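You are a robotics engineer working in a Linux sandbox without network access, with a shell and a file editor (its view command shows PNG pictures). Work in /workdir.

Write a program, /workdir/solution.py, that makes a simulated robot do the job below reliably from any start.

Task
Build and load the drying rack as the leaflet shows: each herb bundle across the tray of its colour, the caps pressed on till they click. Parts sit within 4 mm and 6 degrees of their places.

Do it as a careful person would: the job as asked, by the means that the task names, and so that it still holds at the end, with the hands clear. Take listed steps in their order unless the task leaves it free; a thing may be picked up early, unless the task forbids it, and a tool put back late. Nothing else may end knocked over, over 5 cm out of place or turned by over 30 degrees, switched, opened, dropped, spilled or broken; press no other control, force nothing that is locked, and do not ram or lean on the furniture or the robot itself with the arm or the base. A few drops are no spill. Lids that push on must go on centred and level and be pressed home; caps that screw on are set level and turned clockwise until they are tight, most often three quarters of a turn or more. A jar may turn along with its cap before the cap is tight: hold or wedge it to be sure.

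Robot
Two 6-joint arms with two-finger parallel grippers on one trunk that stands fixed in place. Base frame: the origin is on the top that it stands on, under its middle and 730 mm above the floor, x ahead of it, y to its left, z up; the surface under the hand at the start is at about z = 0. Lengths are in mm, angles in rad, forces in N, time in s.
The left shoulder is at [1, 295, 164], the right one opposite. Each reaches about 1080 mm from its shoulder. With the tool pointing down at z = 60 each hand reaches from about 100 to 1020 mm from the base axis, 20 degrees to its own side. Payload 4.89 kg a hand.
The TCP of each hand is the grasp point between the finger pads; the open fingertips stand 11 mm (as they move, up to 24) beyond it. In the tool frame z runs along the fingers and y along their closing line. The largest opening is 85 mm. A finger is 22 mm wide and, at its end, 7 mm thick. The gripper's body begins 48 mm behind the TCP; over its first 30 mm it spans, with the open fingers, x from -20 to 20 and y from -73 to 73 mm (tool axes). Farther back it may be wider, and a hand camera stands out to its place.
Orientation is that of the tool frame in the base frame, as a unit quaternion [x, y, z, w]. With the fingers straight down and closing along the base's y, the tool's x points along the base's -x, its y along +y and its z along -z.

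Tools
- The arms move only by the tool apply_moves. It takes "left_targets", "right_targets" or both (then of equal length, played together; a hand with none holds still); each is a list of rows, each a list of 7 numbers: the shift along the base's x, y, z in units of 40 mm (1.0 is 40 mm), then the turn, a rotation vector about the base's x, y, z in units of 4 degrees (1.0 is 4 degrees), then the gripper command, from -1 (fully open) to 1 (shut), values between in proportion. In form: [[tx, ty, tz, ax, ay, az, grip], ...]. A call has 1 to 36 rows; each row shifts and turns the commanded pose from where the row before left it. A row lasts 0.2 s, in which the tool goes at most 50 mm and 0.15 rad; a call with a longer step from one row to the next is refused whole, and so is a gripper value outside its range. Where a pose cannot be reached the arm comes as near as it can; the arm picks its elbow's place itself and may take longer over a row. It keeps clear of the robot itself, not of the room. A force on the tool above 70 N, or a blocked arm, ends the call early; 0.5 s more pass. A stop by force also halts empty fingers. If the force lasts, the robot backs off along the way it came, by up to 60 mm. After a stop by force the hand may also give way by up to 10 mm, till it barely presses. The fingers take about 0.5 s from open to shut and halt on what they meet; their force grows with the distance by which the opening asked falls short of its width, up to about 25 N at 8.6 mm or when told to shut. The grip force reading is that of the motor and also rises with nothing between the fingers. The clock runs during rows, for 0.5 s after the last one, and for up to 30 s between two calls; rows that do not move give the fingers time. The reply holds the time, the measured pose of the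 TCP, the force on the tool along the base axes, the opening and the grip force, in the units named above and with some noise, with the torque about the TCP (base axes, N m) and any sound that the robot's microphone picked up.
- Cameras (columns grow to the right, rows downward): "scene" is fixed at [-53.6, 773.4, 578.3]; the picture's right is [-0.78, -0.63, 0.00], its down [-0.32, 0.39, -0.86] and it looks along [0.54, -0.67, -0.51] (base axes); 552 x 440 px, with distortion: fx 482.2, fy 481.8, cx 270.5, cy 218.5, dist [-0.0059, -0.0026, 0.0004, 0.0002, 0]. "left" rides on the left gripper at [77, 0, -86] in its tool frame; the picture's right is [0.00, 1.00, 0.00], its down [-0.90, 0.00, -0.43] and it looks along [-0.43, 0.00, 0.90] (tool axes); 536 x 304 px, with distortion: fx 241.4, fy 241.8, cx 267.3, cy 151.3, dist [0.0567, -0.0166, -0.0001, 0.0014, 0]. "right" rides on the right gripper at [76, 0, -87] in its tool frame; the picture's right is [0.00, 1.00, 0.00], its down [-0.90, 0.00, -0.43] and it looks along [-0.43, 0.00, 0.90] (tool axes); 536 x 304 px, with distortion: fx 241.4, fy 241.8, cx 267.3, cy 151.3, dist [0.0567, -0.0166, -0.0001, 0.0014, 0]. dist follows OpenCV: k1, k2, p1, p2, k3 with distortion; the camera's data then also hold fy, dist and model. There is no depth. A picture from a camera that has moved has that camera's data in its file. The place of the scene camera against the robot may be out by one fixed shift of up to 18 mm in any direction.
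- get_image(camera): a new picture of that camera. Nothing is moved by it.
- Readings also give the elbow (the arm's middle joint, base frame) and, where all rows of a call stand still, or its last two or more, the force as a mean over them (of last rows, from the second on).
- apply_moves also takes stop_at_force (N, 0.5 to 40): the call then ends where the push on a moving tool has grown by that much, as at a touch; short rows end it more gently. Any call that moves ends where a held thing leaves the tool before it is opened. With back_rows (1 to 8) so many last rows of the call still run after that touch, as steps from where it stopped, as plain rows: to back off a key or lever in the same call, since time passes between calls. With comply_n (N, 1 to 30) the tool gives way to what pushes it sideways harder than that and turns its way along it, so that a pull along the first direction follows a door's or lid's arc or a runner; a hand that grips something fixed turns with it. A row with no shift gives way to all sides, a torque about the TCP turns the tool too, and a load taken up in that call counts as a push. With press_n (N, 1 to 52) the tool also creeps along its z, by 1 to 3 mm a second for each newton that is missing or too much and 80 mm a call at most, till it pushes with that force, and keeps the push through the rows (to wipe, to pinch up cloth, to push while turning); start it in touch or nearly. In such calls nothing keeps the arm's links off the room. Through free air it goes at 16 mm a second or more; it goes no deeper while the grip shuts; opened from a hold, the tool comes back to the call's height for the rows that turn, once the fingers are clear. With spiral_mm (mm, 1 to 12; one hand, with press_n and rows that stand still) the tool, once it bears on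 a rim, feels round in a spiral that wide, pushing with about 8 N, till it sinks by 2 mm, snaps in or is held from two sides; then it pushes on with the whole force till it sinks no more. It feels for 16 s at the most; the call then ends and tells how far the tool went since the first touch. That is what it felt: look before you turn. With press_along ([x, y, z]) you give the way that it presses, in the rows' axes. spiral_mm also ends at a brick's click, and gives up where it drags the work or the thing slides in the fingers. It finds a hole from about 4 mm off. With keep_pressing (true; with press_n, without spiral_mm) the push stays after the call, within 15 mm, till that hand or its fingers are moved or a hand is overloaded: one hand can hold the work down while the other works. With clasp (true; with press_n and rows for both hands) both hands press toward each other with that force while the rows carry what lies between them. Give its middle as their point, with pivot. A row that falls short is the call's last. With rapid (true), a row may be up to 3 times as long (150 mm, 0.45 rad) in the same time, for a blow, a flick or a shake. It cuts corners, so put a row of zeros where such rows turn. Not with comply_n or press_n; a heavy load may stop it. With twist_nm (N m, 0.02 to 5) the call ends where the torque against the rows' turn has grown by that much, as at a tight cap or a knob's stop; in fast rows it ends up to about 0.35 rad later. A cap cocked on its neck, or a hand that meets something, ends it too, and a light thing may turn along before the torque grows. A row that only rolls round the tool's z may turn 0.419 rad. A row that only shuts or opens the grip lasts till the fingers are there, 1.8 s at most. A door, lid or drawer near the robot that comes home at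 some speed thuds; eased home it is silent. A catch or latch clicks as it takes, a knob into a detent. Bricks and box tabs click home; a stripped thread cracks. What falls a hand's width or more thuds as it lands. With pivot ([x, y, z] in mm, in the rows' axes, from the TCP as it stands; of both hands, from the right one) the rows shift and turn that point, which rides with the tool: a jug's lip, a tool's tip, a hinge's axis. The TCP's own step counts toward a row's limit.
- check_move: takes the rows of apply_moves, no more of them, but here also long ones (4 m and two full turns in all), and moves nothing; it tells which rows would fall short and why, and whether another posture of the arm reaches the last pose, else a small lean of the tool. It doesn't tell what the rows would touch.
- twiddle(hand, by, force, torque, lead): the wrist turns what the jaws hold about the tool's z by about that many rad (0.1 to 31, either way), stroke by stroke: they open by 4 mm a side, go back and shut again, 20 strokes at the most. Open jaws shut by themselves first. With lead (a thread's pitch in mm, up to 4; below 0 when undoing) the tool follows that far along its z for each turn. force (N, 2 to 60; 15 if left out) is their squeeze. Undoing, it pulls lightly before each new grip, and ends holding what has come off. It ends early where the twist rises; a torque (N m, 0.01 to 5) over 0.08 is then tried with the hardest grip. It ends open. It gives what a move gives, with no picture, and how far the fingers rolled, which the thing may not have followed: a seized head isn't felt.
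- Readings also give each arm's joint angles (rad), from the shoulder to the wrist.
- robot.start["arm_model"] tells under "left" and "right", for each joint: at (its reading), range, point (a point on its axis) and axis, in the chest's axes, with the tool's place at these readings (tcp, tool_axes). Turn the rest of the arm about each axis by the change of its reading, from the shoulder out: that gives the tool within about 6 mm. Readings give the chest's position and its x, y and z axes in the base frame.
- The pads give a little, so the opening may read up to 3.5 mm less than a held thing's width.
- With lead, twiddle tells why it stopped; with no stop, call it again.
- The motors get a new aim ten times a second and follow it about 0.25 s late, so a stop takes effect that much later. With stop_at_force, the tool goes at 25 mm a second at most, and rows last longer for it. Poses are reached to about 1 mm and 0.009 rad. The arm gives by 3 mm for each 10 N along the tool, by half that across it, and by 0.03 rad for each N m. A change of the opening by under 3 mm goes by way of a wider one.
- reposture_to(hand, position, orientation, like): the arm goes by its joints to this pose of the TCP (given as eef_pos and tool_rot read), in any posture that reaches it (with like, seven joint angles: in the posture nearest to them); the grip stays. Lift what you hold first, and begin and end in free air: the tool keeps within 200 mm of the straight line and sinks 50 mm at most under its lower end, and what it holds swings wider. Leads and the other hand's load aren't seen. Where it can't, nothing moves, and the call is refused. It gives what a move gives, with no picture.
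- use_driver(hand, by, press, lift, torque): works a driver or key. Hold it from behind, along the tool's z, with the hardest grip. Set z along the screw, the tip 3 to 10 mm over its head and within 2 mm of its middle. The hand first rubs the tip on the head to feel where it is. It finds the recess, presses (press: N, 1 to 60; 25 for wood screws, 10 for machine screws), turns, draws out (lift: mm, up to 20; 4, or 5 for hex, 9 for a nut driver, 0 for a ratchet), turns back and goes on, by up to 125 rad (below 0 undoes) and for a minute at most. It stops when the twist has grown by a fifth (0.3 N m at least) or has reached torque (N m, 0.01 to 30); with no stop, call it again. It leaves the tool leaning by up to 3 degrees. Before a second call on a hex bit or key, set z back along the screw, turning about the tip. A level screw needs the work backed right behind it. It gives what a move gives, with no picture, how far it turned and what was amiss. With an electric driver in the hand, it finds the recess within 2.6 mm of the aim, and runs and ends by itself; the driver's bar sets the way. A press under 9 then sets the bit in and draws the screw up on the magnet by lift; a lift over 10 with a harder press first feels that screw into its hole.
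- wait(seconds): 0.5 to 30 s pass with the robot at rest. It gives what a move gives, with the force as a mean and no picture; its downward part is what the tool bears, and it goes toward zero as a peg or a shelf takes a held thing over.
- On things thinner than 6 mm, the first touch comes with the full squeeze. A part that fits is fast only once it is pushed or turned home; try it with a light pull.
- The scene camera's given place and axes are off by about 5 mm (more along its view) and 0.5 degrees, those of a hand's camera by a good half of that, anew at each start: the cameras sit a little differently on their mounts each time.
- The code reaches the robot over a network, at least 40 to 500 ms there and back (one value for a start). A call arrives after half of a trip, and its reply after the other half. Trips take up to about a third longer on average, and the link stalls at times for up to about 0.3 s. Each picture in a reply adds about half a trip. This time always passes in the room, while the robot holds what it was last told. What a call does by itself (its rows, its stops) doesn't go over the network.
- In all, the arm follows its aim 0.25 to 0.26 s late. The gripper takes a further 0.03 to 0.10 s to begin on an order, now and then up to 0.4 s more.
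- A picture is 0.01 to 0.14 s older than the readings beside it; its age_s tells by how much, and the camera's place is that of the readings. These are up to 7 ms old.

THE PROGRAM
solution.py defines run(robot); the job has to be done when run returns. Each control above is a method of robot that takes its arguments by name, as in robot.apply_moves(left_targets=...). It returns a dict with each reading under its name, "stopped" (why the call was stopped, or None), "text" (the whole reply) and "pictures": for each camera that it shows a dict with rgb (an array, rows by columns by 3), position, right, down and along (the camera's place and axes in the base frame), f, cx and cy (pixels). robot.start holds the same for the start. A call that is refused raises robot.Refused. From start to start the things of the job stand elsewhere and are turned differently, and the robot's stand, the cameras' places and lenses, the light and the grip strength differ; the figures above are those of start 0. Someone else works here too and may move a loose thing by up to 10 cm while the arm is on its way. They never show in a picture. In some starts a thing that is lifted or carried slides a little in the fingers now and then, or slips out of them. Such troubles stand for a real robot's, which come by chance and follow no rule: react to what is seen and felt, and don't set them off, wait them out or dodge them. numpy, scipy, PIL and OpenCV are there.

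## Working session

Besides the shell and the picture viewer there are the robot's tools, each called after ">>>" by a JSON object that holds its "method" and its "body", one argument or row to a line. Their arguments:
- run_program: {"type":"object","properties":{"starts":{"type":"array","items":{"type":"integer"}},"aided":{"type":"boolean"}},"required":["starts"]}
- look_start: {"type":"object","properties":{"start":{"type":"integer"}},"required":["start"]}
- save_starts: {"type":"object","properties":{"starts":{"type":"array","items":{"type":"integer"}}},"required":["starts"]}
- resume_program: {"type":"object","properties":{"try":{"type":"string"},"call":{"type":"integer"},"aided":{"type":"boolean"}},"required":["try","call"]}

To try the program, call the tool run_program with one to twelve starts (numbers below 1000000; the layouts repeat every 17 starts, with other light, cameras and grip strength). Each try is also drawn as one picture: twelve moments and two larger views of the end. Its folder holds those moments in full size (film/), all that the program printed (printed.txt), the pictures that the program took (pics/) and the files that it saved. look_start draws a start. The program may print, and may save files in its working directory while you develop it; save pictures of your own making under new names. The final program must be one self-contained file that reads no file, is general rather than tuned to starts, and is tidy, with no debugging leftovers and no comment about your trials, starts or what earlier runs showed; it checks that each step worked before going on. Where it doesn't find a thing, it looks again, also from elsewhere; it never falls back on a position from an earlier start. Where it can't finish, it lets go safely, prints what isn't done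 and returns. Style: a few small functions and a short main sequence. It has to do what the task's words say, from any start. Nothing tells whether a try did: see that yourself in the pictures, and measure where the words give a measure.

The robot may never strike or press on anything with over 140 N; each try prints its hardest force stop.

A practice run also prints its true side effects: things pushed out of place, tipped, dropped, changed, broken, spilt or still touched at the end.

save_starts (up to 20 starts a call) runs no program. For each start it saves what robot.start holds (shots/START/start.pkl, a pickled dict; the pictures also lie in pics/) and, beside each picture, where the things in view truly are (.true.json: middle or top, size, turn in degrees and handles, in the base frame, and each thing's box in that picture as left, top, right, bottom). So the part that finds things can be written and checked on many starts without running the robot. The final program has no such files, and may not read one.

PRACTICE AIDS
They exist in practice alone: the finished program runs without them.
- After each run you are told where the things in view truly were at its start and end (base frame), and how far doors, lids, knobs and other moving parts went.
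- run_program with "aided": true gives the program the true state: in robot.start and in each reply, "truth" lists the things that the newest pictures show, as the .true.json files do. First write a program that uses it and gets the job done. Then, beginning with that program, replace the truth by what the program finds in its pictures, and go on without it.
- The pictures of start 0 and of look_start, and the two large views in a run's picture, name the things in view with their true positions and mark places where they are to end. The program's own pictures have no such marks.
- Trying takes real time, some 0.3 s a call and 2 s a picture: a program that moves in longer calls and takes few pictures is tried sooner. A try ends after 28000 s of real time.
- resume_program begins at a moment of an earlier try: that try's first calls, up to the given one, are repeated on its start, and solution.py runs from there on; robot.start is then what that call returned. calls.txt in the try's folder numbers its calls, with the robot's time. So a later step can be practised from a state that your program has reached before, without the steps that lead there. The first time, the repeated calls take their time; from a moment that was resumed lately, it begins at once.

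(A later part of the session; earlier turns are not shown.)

```bash
cd /workdir/dev; ls; wc -l p*.py; cat build.sh; cat p1_geom.py p2_parts.py
```

```text
bak1
base0.py
build.sh
cases.py
det.sh
drawdet.py
dumps.py
ends.py
exp1.py
exp2.py
exp3.py
exp4.py
exp5.py
hook.py
hook2.py
hook3.py
lay.py
meas.py
mkres.sh
off.py
offplan.py
p1_geom.py
p2_parts.py
p3_vision.py
p4_body.py
p5_move.py
p6_scene.py
p7_hand.py
p8_job.py
plan.sh
t_bal.py
t_bun.py
t_bun2.py
t_bun3.py
t_bun4.py
t_bun5.py
t_cloud.py
t_detect.py
t_fall.py
t_fall2.py
t_fit.py
t_pal.py
  132 p1_geom.py
  224 p2_parts.py
  326 p3_vision.py
   49 p4_body.py
  161 p5_move.py
  259 p6_scene.py
  212 p7_hand.py
  299 p8_job.py
 1662 total
#!/bin/bash
cd /workdir/dev
cat p[1-9]_*.py "$@" > ../solution.py
python3 -m py_compile ../solution.py && wc -l ../solution.py
"""Builds and loads the herb drying rack with two arms, guided by the hand cameras.

Lengths are in mm, angles in degrees unless noted; a pose is a 4 x 4 matrix.
"""
import re
from contextlib import suppress
from copy import copy
from dataclasses import dataclass, field
from functools import cache
from itertools import chain, combinations, islice, product

import cv2
import numpy as np
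from numpy.linalg import inv, norm
from scipy.optimize import least_squares
from scipy.spatial.distance import cdist
from scipy.spatial.transform import Rotation

RANDOM = np.random.default_rng(0)


class Failed(Exception):
    """A step did not work out."""


# ---------------------------------------------------------------- geometry

def frame(x=0, y=0, z=0, yaw=0, pitch=0, roll=0):
    """One pose, or a stack of poses if arrays are given."""
    values = np.stack(np.broadcast_arrays(x, y, z, yaw, pitch, roll), -1)
    return rigid(values[..., :3], Rotation.from_euler("ZYX", values[..., 3:], degrees=True))


def rigid(position, rotation):
    pose = np.zeros(np.shape(position)[:-1] + (4, 4))
    pose[..., :3, :3], pose[..., :3, 3], pose[..., 3, 3] = rotation.as_matrix(), position, 1
    return pose


def apply(pose, points):
    return np.asarray(points) @ np.swapaxes(pose[..., :3, :3], -1, -2) + pose[..., None, :3, 3]


def raised(pose, height):
    return frame(z=height) @ pose


def heading(pose):
    return np.degrees(np.arctan2(pose[1, 0], pose[0, 0]))


def difference(start, end):
    """The shift and the rotation vector that lead from one pose to another."""
    turn = Rotation.from_matrix(end[:3, :3] @ start[:3, :3].T)
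    return end[:3, 3] - start[:3, 3], turn.as_rotvec(degrees=True)


def apart(start, end):
    return tuple(norm(part) for part in difference(start, end))


def unit(vector):
    return vector / norm(vector, axis=-1, keepdims=True)


def lattice(xs, ys, zs, step):
    """Points that fill a box; each extent is a pair or a single value."""
    axes = [np.linspace(np.min(a), np.max(a), int(np.ceil(np.ptp(a) / step)) + 1) for a in (xs, ys, zs)]
    return np.stack(np.meshgrid(*axes), -1).reshape(-1, 3)


class Block:
    """A box, or a rod along z, with its edges and the normals of the two faces at each edge."""

    def __init__(self, xs, ys, zs, pose=np.eye(4), rod=False):
        extent = np.array([xs, ys, zs], float)
        self.pose, half = pose @ frame(*extent.mean(1)), np.ptp(extent, axis=1) / 2
        self.half = half * ((.7, .7, 1) if rod else 1)
        self.points = apply(self.pose, lattice(*np.c_[-half, half], step=60))
        angles = np.radians(np.arange(0, 360, 22.5) if rod else np.arange(45, 360, 90))
        ring = np.c_[np.cos(angles), np.sin(angles), 0 * angles] * half * (1 if rod else np.sqrt(2))
        after, up = np.roll(ring, -1, 0), 0 * ring + (0, 0, 1)
        out, top = unit(ring + after), up * half
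        ends = np.hstack([(ring + top, after + top), (ring - top, after - top), (after - top, after + top)])
        faces = np.hstack([(out, up), (out, -up), (out, np.roll(out, -1, 0))])
        self.edges = np.vstack([apply(self.pose, ends), faces @ self.pose[:3, :3].T]).swapaxes(0, 1)

    def moved(self, pose):
        block = copy(self)
        block.pose, block.points, block.edges = pose @ self.pose, apply(pose, self.points), moved_edges(self.edges, pose)
        return block


def moved_edges(edges, pose):
    return edges @ pose[:3, :3].T + np.outer((1, 1, 0, 0), pose[:3, 3])


def rod(x, y, radius, zs, pose=np.eye(4)):
    return Block((x - radius, x + radius), (y - radius, y + radius), zs, pose, rod=True)


def mouth(hole):
    """The rim of a hole, as edges that count from every side."""
    rim = hole.edges[:len(hole.edges) // 3].copy()
    rim[:, 2] = -rim[:, 3]
    return rim


class Solids:
    """The blocks of several things, for distances and lines of sight."""

    def __init__(self, things):
        blocks = [(thing.pose @ block.pose, block.half) for thing in things for block in thing.kind.blocks]
        self.inverse = np.float32(inv([pose for pose, _ in blocks])[:, :3]).reshape(-1, 4)
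        self.half = np.float32([half for _, half in blocks])[..., None]

    def local(self, points):
        """Points in the frame of each block: blocks by axes by points."""
        return (self.inverse[:, :3] @ np.float32(points).T + self.inverse[:, 3:]).reshape(len(self.half), 3, -1)

    def distance(self, points):
        out = abs(self.local(points)) - self.half
        return (norm(np.maximum(out, 0), axis=1) + np.minimum(out.max(1), 0)).min(0)

    def hide(self, eye, points):
        start = self.local([eye])
        way = self.local(points) - start + 1e-9
        near, far = (.3 - self.half - start) / way, (self.half - .3 - start) / way
        enter, leave = np.minimum(near, far).max(1), np.maximum(near, far).min(1)
        return ((enter < leave) & (enter > 0) & (enter < 1)).any(0)


# ---------------------------------------------------------------- the parts

# Mean and spread of brightness, redness and blueness against the table top (see Picture.relative_tones).
PALETTE = {
    "table": ((-.05, 0, -.02), (.28, .028, .1)), "shade": ((-.9, .03, -.18), (.45, .045, .16)),
    "pale": ((.1, 0, .19), (.32, .025, .08)), "white": ((.2, .01, .45), (.4, .03, .11)),
    "brown": ((-.85, .2, 0), (.4, .055, .14)), "hole": ((-2.7, .4, 0), (.6, .35, .35)),
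    "black": ((-1.4, .04, .34), (.38, .07, .15)),
    "green": ((-.4, -.95, -.4), (.45, .25, .35)), "yellow": ((0, -.25, -.6), (.45, .13, .4)),
    "red": ((-1.2, 1.1, .55), (.55, .4, .25)), "purple": ((-.9, .58, 1.1), (.5, .22, .28))}
COLOURS = list(PALETTE)
HERBS = {"green": "mint", "yellow": "chamomile", "red": "rose", "purple": "lavender"}
LEDGES = (41, 83, 125, 167)
WINDOWS = list(product((-1, 1), (59.5, 101.5, 143.5)))
DOWN = frame(pitch=180)
FINGERTIP = 23.5


@dataclass(eq=False)
class Kind:
    """A part's shape, standing on its origin, with how it looks and how it is held.

    rough_holds only serve to move it aside; rests are the other ways that it can lie, and pinches the holds for those.
    turns are those about its z that leave it the same.
    """
    name: str
    blocks: list
    marks: list = field(default_factory=list)
    lines: list = field(default_factory=list)
    holds: list = field(default_factory=list)
    rough_holds: list = field(default_factory=list)
    pinches: list = field(default_factory=list)
    rests: list = ()
    turns: tuple = (0, 180)
    loose: bool = True
    tint: list = ()

    def __post_init__(self):
        corners = np.vstack([block.points for block in self.blocks])
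        self.extent = np.c_[corners.min(0), corners.max(0)]
        self.middle, self.size = self.extent.mean(1), np.ptp(corners, axis=0).max()
        self.hull = lattice(*self.extent, step=max(20, self.size / 12))
        self.rests = [raised(turn, -apply(turn, corners)[:, 2].min()) for turn in (np.eye(4), *self.rests)]
        self.edges = np.vstack([block.edges for block in self.blocks] + self.lines)
        self.marks = np.vstack(self.marks or [np.empty((0, 5))])
        self.solids = Solids([Thing(self, np.eye(4))])

    @cache
    def marks_shown(self, eye):
        """Which marks count from a viewpoint: the part may neither hide one nor lie behind one off it."""
        beyond = np.where(self.marks[:, 4:] < 0, 3, .96)
        return ~self.solids.hide(eye, eye + beyond * (self.marks[:, :3] - eye))


@dataclass(eq=False)
class Thing:
    """A thing in the room; its pose is None while that is unknown. With two doubts it may have fallen over."""
    kind: Kind
    pose: np.ndarray = None
    built: bool = False
    last_seen: np.ndarray = None
    doubts: int = 0

    @property
    def middle(self):
        return apply(self.pose, [self.kind.middle])[0]

    @property
    def upright(self):
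        return self.pose[2, 2] > .99

    def holds(self, rough=False):
        return self.kind.holds + self.kind.rough_holds * rough + self.kind.pinches * (not self.upright)

    def distance(self, points):
        return self.kind.solids.distance(apply(inv(self.pose), points))

    def lose(self, doubts=0):
        self.doubts += doubts
        if self.pose is not None:
            self.last_seen, self.pose = self.middle, None


@dataclass(eq=False)
class Hold:
    """The tool's pose on a part, the part's width there and the opening to come with."""
    pose: np.ndarray
    width: float
    opening: float
    cost: float


def marks(colour, weight, *points):
    """Points that show a colour, or that do not show it if the weight is negative."""
    points = np.vstack(points)
    return np.c_[points, np.tile((COLOURS.index(colour), weight / len(points)), (len(points), 1))]


def tint(*colours):
    return sorted({COLOURS.index(colour) for colour in colours})


def fence(xs, ys, z, step):
    points = lattice(xs, ys, z, step)
    return points[np.isin(points[:, 0], xs) | np.isin(points[:, 1], ys)]


def ring(x, y, zs, step):
    """Points round a rectangle of these half sizes, at several heights."""
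    return np.vstack([fence((-x, x), (-y, y), z, step) for z in zs])


def circle(radius, z, step=30):
    return np.array([(radius * np.cos(a), radius * np.sin(a), z) for a in np.radians(range(0, 360, step))])


def holds(tips, width, opening, yaws=(0, 180), tilts=(0,), rolls=(0,), cost=0):
    """Holds with the fingertips no lower than a point, tilting about the closing line and rolling across it."""
    return [Hold(frame(z=11 * abs(np.sin(np.radians(tilt))) + abs(roll) * opening / 100) @ frame(*tips, yaw, -tilt, roll)
                 @ frame(z=FINGERTIP) @ DOWN, width, opening, cost + abs(tilt) / 5 + 2 * abs(roll))
            for yaw, tilt, roll in product(yaws, tilts, rolls)]


def fingertip(opening):
    """How far the fingertips stand beyond the TCP."""
    return 24 - 13 * (opening / 85) ** 2


def pinches(places, width, opening, depth, angles):
    """Holds that close along the y of some poses, come at angles to their z and reach so deep beyond their origins."""
    return [Hold(place @ frame(pitch=angle) @ frame(z=fingertip(width) - depth, yaw=yaw) @ DOWN, width, opening, 40)
            for place, angle, yaw in product(places, angles, (0, 180))]


def tray_kind(colour):
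    body = [Block((-76, 76), (-38, -30), (0, 24)), rod(0, 12, 8, (38, 58), frame(roll=90)),
            Block((-64, 64), (-30, 58), (0, 4)), Block((-64, 64), (52, 58), (0, 16)),
            Block((-64, -58), (-30, 58), (0, 16)), Block((58, 64), (-30, 58), (0, 16))]
    looks = [marks(colour, .55, lattice((-73, 73), -34, 23, 12)), marks(colour, .25, lattice((-4, 4), (-55, -43), 16, 6)),
             marks(colour, -.75, lattice((-56, 56), -25, 22, 16), [(x, -44, 2) for x in (-65, -45, -20, 20, 45, 65)],
                   [(x, -34, z) for x in (-88, -80, 80, 88) for z in (2, 22)], [(x, -50, 12) for x in (-14, 14)]),
             marks("white", .2, fence((-52, 52), (-22, 46), 4, 18)),
             marks("white", -.25, fence((-69, 69), (-34, 63), 14, 20))]
    leans = (0, -15, 15, -30, 30, -42, 42)
    walls = (holds((0, 55, 6), 6, 22, tilts=leans) + holds((61, 6, 6), 6, 22, (90, -90), leans)
             + holds((-61, 6, 6), 6, 22, (90, -90), leans))
    return Kind(colour + " tray", body, looks, holds=holds((0, -50, .8), 16, 34, (90,), (12, 18)), rough_holds=walls,
                turns=(0,), tint=tint(colour))


def bundle_kind(colour):
    looks = [marks(colour, 1, lattice((-44, 44), (-9, 9), 13, 8)),
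             marks(colour, -1, ring(53, 19, [9], 9), ring(60, 25, [9], 17))]
    return Kind(HERBS[colour] + " bundle", [Block((-50, 50), (-16, 16), (0, 18))], looks,
                holds=holds((0, 0, 3), 32, 46, tilts=(0, -15, 15, -30, 30, -45, 45)) + holds((0, 0, 13), 32, 40, cost=18),
                rough_holds=holds((0, 0, 4), 32, 44, tilts=(0, -15, 15, -30, 30), rolls=(-13, 13)),
                tint=tint(colour, "green", colour if colour == "green" else "yellow"))


FOOT = Kind("foot", [Block((-95, 95), (-58, 58), (0, 32))],
            [marks("brown", .6, ring(91, 54, [32], 20), lattice((-45, 45), (-25, 25), 32, 30)),
             marks("hole", .4, *(lattice(x, (-40, 40), 32, 12) for x in (-73, -69, 69, 73))),
             marks("brown", -1, ring(99, 62, (0, 32), 22), ring(109, 72, [16], 30))],
            [mouth(Block((x - 5.4, x + 5.4), (-45.5, 45.5), (6, 32))) for x in (-71, 71)],
            [hold for x in (-85.7, 85.7) for hold in holds((x, 0, 27), 18.5, 21.5, (90, -90))], turns=(0,))
LADDER = Kind("ladder side",
              [Block((-5, 5), (-45, 45), zs) for zs in ((0, 26), (192, 207))]
              + [Block((-5, 5), ys, (0, 207)) for ys in ((-45, -29), (29, 45))]
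              + [Block((-13, 13), (-45, 45), (z - 5, z)) for z in LEDGES]
              + [rod(0, y, radius, zs) for y in (-34, 34) for radius, zs in ((4, (207, 225)), (2.7, (225, 229)))],
              holds=holds((0, 0, 183), 10, 26, (90, -90)),
              pinches=holds((0, 0, 188), 10, 26, (90, -90), (0, -20, 20, -40, 40), cost=20)
              + pinches([frame(0, 37 * side, z, yaw) for side, z in WINDOWS for yaw in (0, 180)], 16, 32, 7, (70, 90, 110))
              + pinches([frame(0, 37 * side, z, 90 * side) for side, z in WINDOWS], 10, 26, 7, (70, 90, 110)),
              rests=[frame(pitch=90), frame(roll=90)])
RAIL = Kind("top rail", [Block((-88, 88), (-10, 10), (0, 12))],
            [marks("brown", 1, ring(85, 6, [11], 12)), marks("brown", -1, ring(92, 14, [6], 14), ring(99, 20, [6], 25))],
            [mouth(rod(x, 0, 4.5, (0, 12))) for x in (-71, 0, 71)],
            holds((0, 0, 2.5), 20, 34, tilts=(0, -15, 15, -30, 30)),
            [hold for x in (-40, 0, 40) for hold in holds((x, 0, 1.5), 20, 30, tilts=(0, -25, 25), rolls=(-10, 0, 10))],
            pinches([frame(x, 0, 6, roll=roll) for x in (-25, 0, 25) for roll in (-90, 90)], 12, 20, -2.5, (0,)),
            [frame(roll=90)])
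CAP = Kind("cap", [rod(0, 0, 9, (0, 15)), rod(0, 0, 6.5, (15, 18))],
           [marks("black", 1, circle(5, 17), circle(5, 3)), marks("black", -1, circle(14, 9), circle(20, 9))],
           holds=holds((0, 0, 4), 18, 32, range(0, 360, 15), (0, -12, 12, -25, 25, -40, 40)),
           pinches=pinches(frame(z=13, yaw=range(0, 360, 30)), 18, 32, 2.5, (65, 80))
           + pinches(frame(z=8, yaw=range(0, 360, 30)), 18, 32, 0, (135,)),
           rests=[frame(pitch=90), frame(pitch=180)], turns=tuple(range(0, 360, 30)))
SIGN = Kind("sign", [rod(0, 0, 4, (0, 14)), rod(0, 0, 8, (14, 28)), Block((-33, 33), (-4, 4), (28, 66))],
            holds=holds((0, 0, 44), 8, 24), pinches=pinches(frame(z=54, yaw=(90, -90)), 66, 80, 2, (75, 90)),
            rests=[frame(roll=90)], turns=(0,))
HOLDER = Kind("holder", [Block((-58, 58), (-55, 55), (0, 32)), Block((-20, 20), (55, 118), (0, 32))],
              [marks("brown", .7, ring(54, 51, (6, 30), 14), lattice((-40, 40), 0, 32, 10)),
               marks("brown", .3, fence((-16, 16), (62, 114), 30, 11)),
               marks("brown", -1, ring(64, 61, (0, 32), 16), fence((-26, 26), (64, 124), 16, 12))],
              turns=(0,), loose=False)
SLOPE = frame(pitch=-60)
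LEAFLET = Kind("leaflet", [Block((0, 314), (-210, 210), (-4, 4), SLOPE), Block((3, 193), (-210, 210), (0, 4))]
               + [Block((z / 1.7, 193), (-210, 210), (0, z)) for z in (50, 100, 150, 200)],
               [marks("white", 1, apply(SLOPE, fence((5, 105), (-205, 205), 0, 15))),
                marks("white", -1, lattice(-6, (-210, 210), 0, 20), *(lattice((0, 30), y, 0, 3) for y in (-216, 216)))],
               turns=(0,), loose=False)
CORNER = Kind("corner of the room",
              [Block((0, 100), (-100, 1400), (0, 900)), Block((-900, 0), (-100, 0), (0, 900)),
               Block((-30, 0), (490, 1400), (170, 900)), Block((-900, -530), (0, 50), (200, 270))],
              [marks("pale", 1, lattice(6, (10, 300), 0, 20), lattice((-400, -10), -6, 0, 25)),
               marks("pale", -1, lattice(-6, (10, 300), 0, 20), lattice((-400, -10), 6, 0, 25))], turns=(0,), loose=False)
CAMERA_POLE = Kind("pole", [Block((-18, 18), (-18, 18), (0, 1200)), Block((-42, 42), (-42, 42), (0, 110)),
                            Block((-120, 70), (-32, 32), (100, 170))], loose=False)
TRAYS = {colour: tray_kind(colour) for colour in HERBS}
BUNDLES = {colour: bundle_kind(colour) for colour in HERBS}

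# Where the parts stand in the holder, and where they belong on the foot.
STORED = [(LADDER, frame(0, -32, 6, 90)), (LADDER, frame(0, 32, 6, 90)), (SIGN, frame(0, 98, 21))]
SEATS = {LADDER: [frame(x, 0, 6) for x in (-71, 71)], RAIL: [frame(0, y, 213) for y in (34, -34)],
         CAP: [frame(x, y, 225) for y in (34, -34) for x in (-71, 71)], SIGN: [frame(0, 34, 211)]}
DEPTHS = {LADDER: 26, RAIL: 22, CAP: 10, SIGN: 14}
TOPS = {LADDER: 207, RAIL: 12, CAP: 18, SIGN: 66}
TRAY_SEATS = {colour: frame(0, -17, 5 + ledge) for colour, ledge in zip(HERBS, LEDGES)}
BUNDLE_SEAT, BUNDLE_PLAY = frame(0, 11, 4), 8
PUSHING_HOLDS = holds((0, -51, 2), 16, 34, (90,), (26, 32, 38))
HOLDER.solids = Solids([Thing(kind, place) for kind, place in STORED] + [Thing(HOLDER, np.eye(4))])
```

```bash
cd /workdir/dev; cat p3_vision.py p4_body.py
```

```text
# ---------------------------------------------------------------- seeing

BALL = unit(np.array([corner for corner in product((-1., 0, 1), repeat=3) if any(corner)]))


class Picture:
    """A picture of a hand camera, with each pixel's share in the colours of the palette."""

    def __init__(self, data, arm, robot_balls):
        self.arm, self.rgb, self.tool, self.roots = arm, data["rgb"], arm.pose, np.sqrt(np.float32(data["rgb"]))
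        self.given = rigid(data["position"], Rotation.from_matrix(np.c_[data["right"], data["down"], data["along"]]))
        self.focus = np.array([data["f"], data.get("fy", data["f"])])
        self.centre, self.dist = np.array([data["cx"], data["cy"]]), np.array(data.get("dist", [0] * 5), float)
        self.robot = np.full(self.rgb.shape[:2], -np.inf, np.float32)
        for ball in robot_balls[norm(robot_balls[:, :3] - self.given[:3, 3], axis=1) > 45]:
            self.paint(self.robot, ball[:3] + BALL * ball[3] * 1.1, np.inf)
        self.robot[:, [0, -1]] = self.robot[[0, -1]] = np.inf
        tones = np.clip(self.relative_tones(), np.float32((-3.5, -1.4, -1.1)), np.float32((.5, 1.6, 1.4)))
        likeness = np.dstack([np.exp(-.5 * (((tones - mean) / spread) ** 2).sum(2)) / np.prod(spread) ** .5
                              for mean, spread in np.float32(list(PALETTE.values()))])
        self.shares = likeness / (likeness.sum(2, keepdims=True) + 1e-4)
        for colour, included in (("brown", "hole"), ("pale", "white")):
            self.shares[..., COLOURS.index(colour)] += self.shares[..., COLOURS.index(included)]

    @property
    def pose(self):
        return self.given @ self.arm.mount

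    def relative_tones(self):
        """Brightness, redness and blueness against the table nearby, whose light varies across the picture."""
        red, green, blue = cv2.split(np.log(self.rgb.astype(np.float32) + 4))
        tones = np.dstack([green, red - green + .5 * (blue - green), blue - green])
        small, free = cv2.blur(tones, (4, 4))[2::4, 2::4], self.robot[2::4, 2::4] < 0
        wood = free & (abs(small[..., 1] + .04) < .1) & (small[..., 2] < -.35)
        table = usual = np.median(small[wood] if wood.any() else small[free], 0)
        for blur in (40, 20, 12, 9, 8, 8):
            weight = np.dstack([np.exp(-.5 * (((small - table) / np.float32((.22, .05, .11))) ** 2).sum(2)) * free] * 3)
            table = ((cv2.GaussianBlur(weight * small, (0, 0), blur) + .02 * table)
                     / (cv2.GaussianBlur(weight, (0, 0), blur) + .02))
            table = usual + np.clip(table - usual, np.float32((-.7, -.05, -.35)), np.float32((.4, .05, .12)))
        tones -= cv2.resize(table, tones.shape[1::-1])
        tones[..., 1] -= .5 * np.minimum(tones[..., 2] + .5, 0)
        return tones

    def project(self, points):
        """Pixels of points; those behind the camera land far outside the picture."""
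        x, y, z = np.moveaxis((points - self.pose[:3, 3]) @ self.pose[:3, :3], -1, 0)
        x, y = x / np.maximum(z, 1), y / np.maximum(z, 1)
        k1, k2, p1, p2, k3 = self.dist
        r = np.minimum(x * x + y * y, 2)
        scale = 1 + r * (k1 + r * (k2 + r * k3)) + 2 * np.clip(p1 * y + p2 * x, -.01, .01)
        return np.stack([x * scale + p2 * r, y * scale + p1 * r], -1) * self.focus + self.centre

    def rays(self, pixels):
        """Directions of pixels in the camera's own frame."""
        plain = np.float64((pixels - self.centre) / self.focus)
        flat = cv2.undistortPoints(plain[:, None], np.eye(3), self.dist)[:, 0]
        return unit(np.c_[flat, np.ones(len(flat))])

    def index(self, pixels):
        height, width = self.robot.shape
        return np.clip(pixels[..., 1] + .5, 0, height - 1).astype(int), np.clip(pixels[..., 0] + .5, 0, width - 1).astype(int)

    def change_across(self, grid, tint):
        """How fast the colour changes along bunches of lines; given a tint, only where that begins or ends."""
        def change(image):
            profiles = np.mean([cv2.remap(image, lines, None, cv2.INTER_CUBIC) for lines in grid], 0)
            return norm(np.atleast_3d(profiles[:, 6:] - profiles[:, :-6]), axis=2)

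        if not tint:
            return change(self.roots)
        mask = cv2.morphologyEx(self.shares[..., tint].sum(2), cv2.MORPH_CLOSE, np.ones((5, 5)))
        return change(self.roots) * change(cv2.GaussianBlur(mask, (0, 0), 1.5)) * 3

    def paint(self, canvas, points, value):
        ahead = points[(points - self.pose[:3, 3]) @ self.pose[:3, 2] > 8]
        if len(ahead) > 2:
            cv2.fillConvexPoly(canvas, cv2.convexHull(self.project(ahead).round().astype(np.int32)), float(value))

    def cover(self, things):
        """For each pixel, the top of the highest known thing that it shows."""
        canvas = np.full_like(self.robot, -np.inf)
        shapes = [apply(thing.pose, block.points) for thing in things if thing.kind is not CORNER for block in thing.kind.blocks]
        for points in sorted(shapes, key=lambda points: points[:, 2].max()):
            self.paint(canvas, points, points[:, 2].max())
        return np.maximum(canvas, self.robot)


def calibrate(pictures):
    """How a camera really sits on its mount, from spots that several of its pictures share."""
    sift, matcher = cv2.SIFT_create(contrastThreshold=.012), cv2.BFMatcher()
    spots = []
    for picture in pictures:
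        keys, codes = sift.detectAndCompute(cv2.cvtColor(picture.rgb, cv2.COLOR_RGB2GRAY), np.uint8(picture.robot < 0))
        pixels = np.array([key.pt for key in keys]) - .25
        spots.append((picture.given, picture.rays(pixels), codes, picture.shares[picture.index(pixels)][:, 0] > .5))
    pairs = [(a[0], b[0], a[1][best.queryIdx], b[1][best.trainIdx], a[3][best.queryIdx])
             for a, b in combinations(spots, 2) if apart(a[0], b[0])[0] > 50
             for best, second in matcher.knnMatch(a[2], b[2], 2) if best.distance < .75 * second.distance]
    pose_a, pose_b, ray_a, ray_b, on_table = map(np.array, zip(*pairs))

    def misses(values):
        """By how many pixels the two rays of each pair miss each other, and the table."""
        a, b = pose_a @ frame(*values), pose_b @ frame(*values)
        u, v = np.einsum("nij,nj->ni", a[:, :3, :3], ray_a), np.einsum("nij,nj->ni", b[:, :3, :3], ray_b)
        base, normal = (b - a)[:, :3, 3], np.cross(u, v)
        sine = norm(normal, axis=1)
        reach = (np.cross(base, v) * normal).sum(1) / sine ** 2
        scale = pictures[0].focus[0] / np.clip(reach, 100, 600)
        return np.r_[(normal * base).sum(1) / sine * scale, (a[:, 2, 3] + reach * u[:, 2]) * sine * scale]

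    values = np.zeros(6)
    for limit, scale in ((9, 1.5), (2.5, .5), (1.2, .3)):
        close = (abs(misses(values)) < limit).reshape(2, -1)
        used = np.r_[close[0], close.all(0) & on_table]
        values = least_squares(lambda v: np.r_[misses(v)[used], v / (12, 12, 12, 1, 1, 1)], values,
                               loss="cauchy", f_scale=scale).x
    return frame(*values)


class Evidence:
    """What some pictures show of the colours at points that other things do not hide."""

    def __init__(self, pictures, others):
        self.views = [(picture, picture.cover(others)) for picture in pictures]
        self.others = others

    def at(self, points, colours, shown=lambda picture: True):
        votes = seen = 0
        for picture, cover in self.views:
            rows, columns = picture.index(picture.project(points))
            free = (cover[rows, columns] < points[..., 2] - 1) & shown(picture)
            votes, seen = votes + free * picture.shares[rows, columns, colours], seen + free
        return votes / np.maximum(seen, 1), seen > 0

    def score(self, kind, poses):
        """1 for a full match and 0 for none; and the share of the part that is in view."""
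        def shown(picture):
            eyes = apply(inv(poses), [picture.pose[:3, 3]])[:, 0]
            cells, which = np.unique((eyes / 50).round() * 50, axis=0, return_inverse=True)
            return np.array([kind.marks_shown(tuple(eye)) for eye in cells])[which]

        if not len(kind.marks):
            return np.ones((2, len(poses)))
        votes, seen = self.at(apply(poses, kind.marks[:, :3]), kind.marks[:, 3].astype(int), shown)
        on, off = np.maximum(kind.marks[:, 4], 0), np.maximum(-kind.marks[:, 4], 0)
        return votes @ on / np.maximum(seen @ on, .7) - (votes @ off + .02) / (seen @ off + .04), seen @ on

    def climb(self, kind, poses, spreads, turn=.7):
        """The best matches near some poses, best first."""
        for spread in spreads:
            best = poses[np.argsort(-self.score(kind, poses)[0])[:25]]
            x, y, yaw = RANDOM.normal(0, spread, (3, 500))
            poses = np.vstack([best, best[RANDOM.integers(len(best), size=500)] @ frame(x, y, 0, turn * yaw)])
        return poses[np.argsort(-self.score(kind, poses)[0])[0]]

    def search(self, kind, xs, ys):
        """The best match for a part on the table within a region."""
        own = kind.marks[(kind.marks[:, 3] == kind.marks[0, 3]) & (kind.marks[:, 4] > 0)]
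        points = lattice(xs, ys, own[:, 2].mean(), 4)
        seeds = points[self.at(points, int(own[0, 3]))[0] > .5]
        for other in self.others:
            seeds = seeds[other.distance(seeds) > 5]
        if not len(seeds):
            return frame(*points[0, :2])
        x, y, _ = RANDOM.choice(seeds, 6000).T
        u, v = RANDOM.choice(own, 6000).T[:2]
        poses = frame(x, y, 0, RANDOM.uniform(-180, 180, 6000)) @ frame(-u, -v)
        turn = min(.7, 70 / np.ptp(kind.marks[:, :2]))
        best = self.climb(kind, poses, (12, 7, 4, 2), turn)
        return self.climb(kind, best @ frame(yaw=(0, 90, 180, 270)), (2, 1), turn)


def balance(bundle, evidence):
    """Centres a bundle, whose outline is ragged, on the patch of its colours: along it by the two ends."""
    x, y = np.meshgrid(np.arange(-57., 58), np.arange(-24., 25))
    for _ in range(6):
        points = apply(bundle.pose, np.dstack([x, y, 0 * x + 14]))
        votes, seen = zip(*(evidence.at(points, colour) for colour in bundle.kind.tint))
        share = np.where(seen[0], sum(votes), (abs(x) < 50) & (abs(y) < 16))
        mask = cv2.morphologyEx(np.pad(np.uint8(share > .5), 9), cv2.MORPH_CLOSE, np.ones((7, 9)))[9:-9, 9:-9]
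        patch = cv2.moments(cv2.morphologyEx(mask, cv2.MORPH_OPEN, np.ones((7, 7))))
        filled = np.minimum(share[12:-12].mean(0) / .3, 1)
        if patch["m00"]:
            turn = np.degrees(np.arctan2(2 * patch["mu11"], patch["mu20"] - patch["mu02"])) / 2
            bundle.pose = bundle.pose @ frame((filled[-14:] - filled[:14]).sum() / 2, patch["m01"] / patch["m00"] - 24, 0, turn)


def edge_points(thing, picture, solids):
    """Short pieces of a thing's outline that a picture should show: middles and directions."""
    start, end, one, other = thing.kind.edges.swapaxes(0, 1)
    eye = apply(inv(thing.pose), [picture.pose[:3, 3]]) - start
    outline = (eye * one).sum(1) * (eye * other).sum(1) < 0
    counts = np.ceil(norm(end - start, axis=1) / 12).astype(int) * outline
    steps = np.repeat((end - start) / np.maximum(counts, 1)[:, None], counts, 0)
    middles = np.repeat(start, counts, 0) + steps * (np.hstack([np.arange(n) for n in counts]) + .5)[:, None]
    shown = ~solids.hide(picture.pose[:3, 3], apply(thing.pose, middles))
    return middles[shown], steps[shown]


class Outline:
    """How sharply the colour changes across each piece of a thing's outline, within some pixels of it."""

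    def __init__(self, thing, pictures, solids, reach):
        self.offsets, self.pieces, changes, lengths = np.arange(-reach - .25, reach + .3, .25), [], [], []
        across = np.arange(-reach - 1, reach + 1.1, .25)[:, None]
        for picture in pictures:
            middles, steps = edge_points(thing, picture, solids)
            along = picture.project(apply(thing.pose, middles + steps * np.linspace(-.4, .4, 7)[:, None, None]))
            normals = unit((along[-1] - along[0]) @ [[0, 1], [-1, 0]] + 1e-9)
            grid = np.float32(along[:, :, None] + normals[:, None] * across)
            free = (picture.robot[picture.index(grid)] < 0).all(0)
            free = free[:, 6:] & free[:, :-6]
            used = free.mean(1) > (.5 if reach > 4 else .99)
            if used.any():
                changes.append(picture.change_across(grid[:, used], thing.kind.tint) * free[used])
                lengths.append(norm(steps[used], axis=1))
                self.pieces.append((picture, middles[used], normals[used], along[3, used]))
        change = np.vstack(changes or [self.offsets[None][:0]])
        self.peaks = change * ((change > np.roll(change, 1, 1)) & (change >= np.roll(change, -1, 1)))
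        self.peaks[:, [0, -1]] = 0
        self.weights = np.sqrt(np.hstack([[], *lengths]) / 12)

    def shifts(self, pose):
        """By how many pixels each piece would be shifted at another pose."""
        return np.hstack([[], *(((picture.project(apply(pose, middles)) - pixels) * normals).sum(1)
                                for picture, middles, normals, pixels in self.pieces)])

    def support(self, shifts):
        """For each row of shifts, the share of the outline that would then lie on an edge."""
        nearness = np.exp(-.5 * np.subtract.outer(self.offsets, self.offsets) ** 2)
        strength = np.minimum(np.tanh(self.peaks / 3) @ nearness, 1)
        columns = np.clip((shifts - self.offsets[0]) * 4 + .5, 0, len(self.offsets) - 1).astype(int)
        return strength[np.arange(len(strength)), columns] @ self.weights / max(self.weights.sum(), 8)

    def nearest(self):
        """The shift of the likeliest edge at each piece, and how far it can be trusted."""
        strength = self.peaks * np.exp(-(self.offsets / self.offsets[-2]) ** 2)
        return self.offsets[strength.argmax(1)], np.minimum(strength.max(1) / 2, 1) * self.weights


def fit(thing, pictures, others, freedom=(4, 4, 0, 4, 0, 0), pivot=None, reach=12):
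    """Moves a thing's outline onto its edges in the pictures; returns the share of edges that agree.

    freedom: how far it may plausibly shift and turn, in the order of frame(), about a pivot or else its middle.
    """
    start, values = thing.pose, np.zeros(6)
    pivot = frame(*thing.middle) if pivot is None else pivot

    def posed(values):
        return pivot @ frame(*values * freedom) @ inv(pivot) @ start

    for reach in (reach, 3, 2, 1.5):
        outline, base = Outline(thing, pictures, Solids([thing, *others]), reach), values
        slopes = np.array([outline.shifts(posed(base + step)) / .01 for step in np.eye(6) * .01])
        if reach > 4:
            tries = RANDOM.normal(size=(3000, 6)) * RANDOM.uniform(0, 2.5, (3000, 1))
            for spread in (.5, .25, .12, .06):
                tries = tries[np.argsort(.015 * np.log1p((tries ** 2).sum(1)) - outline.support(tries @ slopes))[:60]]
                values, tries = tries[0], np.vstack([tries, np.repeat(tries, 12, 0) + RANDOM.normal(0, spread, (720, 6))])
        else:
            places, weights = outline.nearest()
            for _ in range(4):
                miss = (values - base) @ slopes - places
                weighted = slopes * weights ** 2 / (1 + (3 * miss / reach) ** 2)
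                values = values - np.linalg.solve(weighted @ slopes.T + .5 * np.eye(6), weighted @ miss + .5 * values)
        thing.pose = posed(values)
    return outline.support(outline.shifts(thing.pose))


def surface_points(pictures):
    """Points on what the first picture shows, at the distances where pictures taken beside it agree with it best."""
    def blurred(image, size):
        return cv2.GaussianBlur(image, (0, 0), size)

    def power(image):
        return blurred(cv2.transform(image * image, np.ones((1, 3))), 1.6)

    first, (height, width) = pictures[0], pictures[0].robot.shape
    cells = np.dstack(np.meshgrid(np.arange(3.5, width, 8), np.arange(3.5, height, 8)))
    rays = first.rays(cells.reshape(-1, 2)).reshape(*cells.shape[:2], 3)
    details = [(blurred(each.roots, .6) - blurred(each.roots, 2)) * (each.robot[..., None] < 0) for each in pictures]
    best, reach = np.zeros((2, height, width), np.float32)
    for distance in 1 / np.linspace(1 / 720, 1 / 150, 200):
        places = [np.float32(each.project(apply(first.pose, rays * distance))) for each in pictures]
        views = [cv2.remap(detail, cv2.resize(pixels, (width, height)), None, cv2.INTER_LINEAR)
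                 for detail, pixels in zip(details, places)]
        match = power(sum(views)) / len(views) / (sum(map(power, views)) + .03)
        reach[match > best] = distance
        best = np.maximum(best, match)
    points = apply(first.pose, cv2.resize(rays, (width, height)) * reach[..., None])
    return points[cv2.erode(np.uint8((best > .7) & (points[..., 2] > 5)), np.ones((3, 3))) > 0]


def lay_into(kind, points, rest, freedom):
    """Poses near a rest that put a part's surface on many of some points, each with the share of those."""
    middle = apply(rest, [kind.middle])[0]

    def posed(values):
        return frame(*values.T) @ frame(*-middle) @ rest

    def score(values, slack):
        misses = kind.solids.distance(np.vstack(apply(inv(posed(values)), points)))
        return np.exp(-(misses / slack) ** 2).reshape(len(values), -1).mean(1)

    values = RANDOM.normal(size=(1500, 6)) * (0, 0, 0, 180, 25, 25) * (freedom > 0)
    values[:, :3] = RANDOM.choice(points, 1500) - apply(posed(values), RANDOM.choice(kind.hull, (1500, 1)))[:, 0]
    if not freedom[2]:
        values[:, 2] = middle[2]
    values = values[np.argsort(-score(values, kind.size / 15 + 3))[:12]]
    for spread in np.geomspace(kind.size / 12, .7, 14):
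        tries = np.vstack([[values], values + RANDOM.normal(0, spread / 3, (24, 12, 6)) * freedom])
        scores = score(np.vstack(tries), spread + 2.5).reshape(25, 12)
        values = tries[scores.argmax(0), np.arange(12)]
    return zip(posed(values), scores.max(0))


def hollowness(pose, pictures):
    """How much darker than its rim the middle of a cap's underside looks, if the cap has that pose."""
    def brightness(picture, radius):
        return picture.roots[picture.index(picture.project(apply(pose, circle(radius, 0))))].mean()

    facing = [picture for picture in pictures if unit(apply(inv(pose), [picture.pose[:3, 3]]))[0, 2] < -.35]
    return np.mean([1 - brightness(picture, 2) / brightness(picture, 6.5) for picture in facing] or .25)


# ---------------------------------------------------------------- the robot's body

SHOULDER = np.array([60., 420, 164])
JOINT_RANGES = np.array([(-2.9, 2.9), (-1.6, 1.9), (.15, 2.8), (-1.1, 4.7), (.3, 2.85), (-2.98, 2.98)])
# The arm is covered by so many balls of such a radius on each stretch between two of its stations.
BALL_COUNTS, BALL_RADII = (3, 3, 10, 3, 9, 3, 3, 3), (76, 66, 62, 64, 50, 50, 50, 48)
BALL_PLACES = np.vstack([np.linspace(a, b, count) for a, b, count in zip(np.eye(9), np.eye(9)[1:], BALL_COUNTS)])


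def cross(a, b):
    return np.array([a[1] * b[2] - a[2] * b[1], a[2] * b[0] - a[0] * b[2], a[0] * b[1] - a[1] * b[0]])


@cache
def hand_balls(opening):
    tip, y = fingertip(opening), opening / 2
    finger = [(x, y + 7, tip - back, 7.5) for x in (-5, 5) for back in (7, 17, 27, 36)]
    finger += [(0, y + 17, tip - 46, 16), (0, 40 + y / 3, -48, 20), (0, 50, -70, 23), (0, 18, -70, 24)]
    rest = [(0, 0, -105, 42), (0, 0, -145, 44), (77, 0, -90, 28), (48, 0, -105, 24), (-42, 0, -95, 24)]
    return np.vstack([finger, np.multiply(finger, (1, -1, 1, 1)), rest])


def posture(sign, tool, opening):
    """How far (rad) an arm stays within its joints' ranges, and the balls that cover it from its base out."""
    mirror = np.array([1, sign, 1])
    x, z = tool[:3, 0] * mirror, tool[:3, 2] * mirror
    wrist = tool[:3, 3] * mirror - 242.1 * z
    way = wrist - SHOULDER
    pan = -np.arctan2(way[1], way[0]) - np.arcsin(min(134 / norm(way[:2]), 1))
    out, side = np.array([np.cos(pan), -np.sin(pan), 0]), np.array([np.sin(pan), np.cos(pan), 0])
    link = unit(cross(z, side))
    far, high = (way - 100 * link) @ out, (way - 100 * link)[2]
    bend = np.arccos(np.clip((far ** 2 + high ** 2 - 425 ** 2 - 392 ** 2) / (2 * 425 * 392), -1, 1))
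    lift = np.arctan2(far, high) - np.arctan2(392 * np.sin(bend), 425 + 392 * np.cos(bend))
    angles = np.array([pan, lift, bend, lift + bend - np.arctan2(-link[2], link @ out),
                       np.arccos(-z @ side), np.arctan2(x @ cross(z, link), -x @ link)])
    slack = min(*(angles - JOINT_RANGES[:, 0]), *(JOINT_RANGES[:, 1] - angles), norm(way[:2]) / 140 - 1)
    elbow = SHOULDER + 425 * (np.sin(lift) * out + (0, 0, np.cos(lift)))
    stations = [SHOULDER - (0, 0, 164), SHOULDER, SHOULDER - 138 * side, elbow - 138 * side, elbow - 8 * side,
                wrist - 100 * link + 130 * side, wrist - 110 * link, wrist + 12 * link, wrist + 70 * z]
    hand = hand_balls(round(opening))
    centres = np.vstack([BALL_PLACES @ stations * mirror, apply(tool, hand[:, :3])])
    return slack, np.column_stack([centres, np.hstack([np.repeat(BALL_RADII, BALL_COUNTS), hand[:, 3]])])


def gap(balls, others):
    return (cdist(balls[:, :3], others[:, :3]) - balls[:, 3:] - others[:, 3]).min()
```

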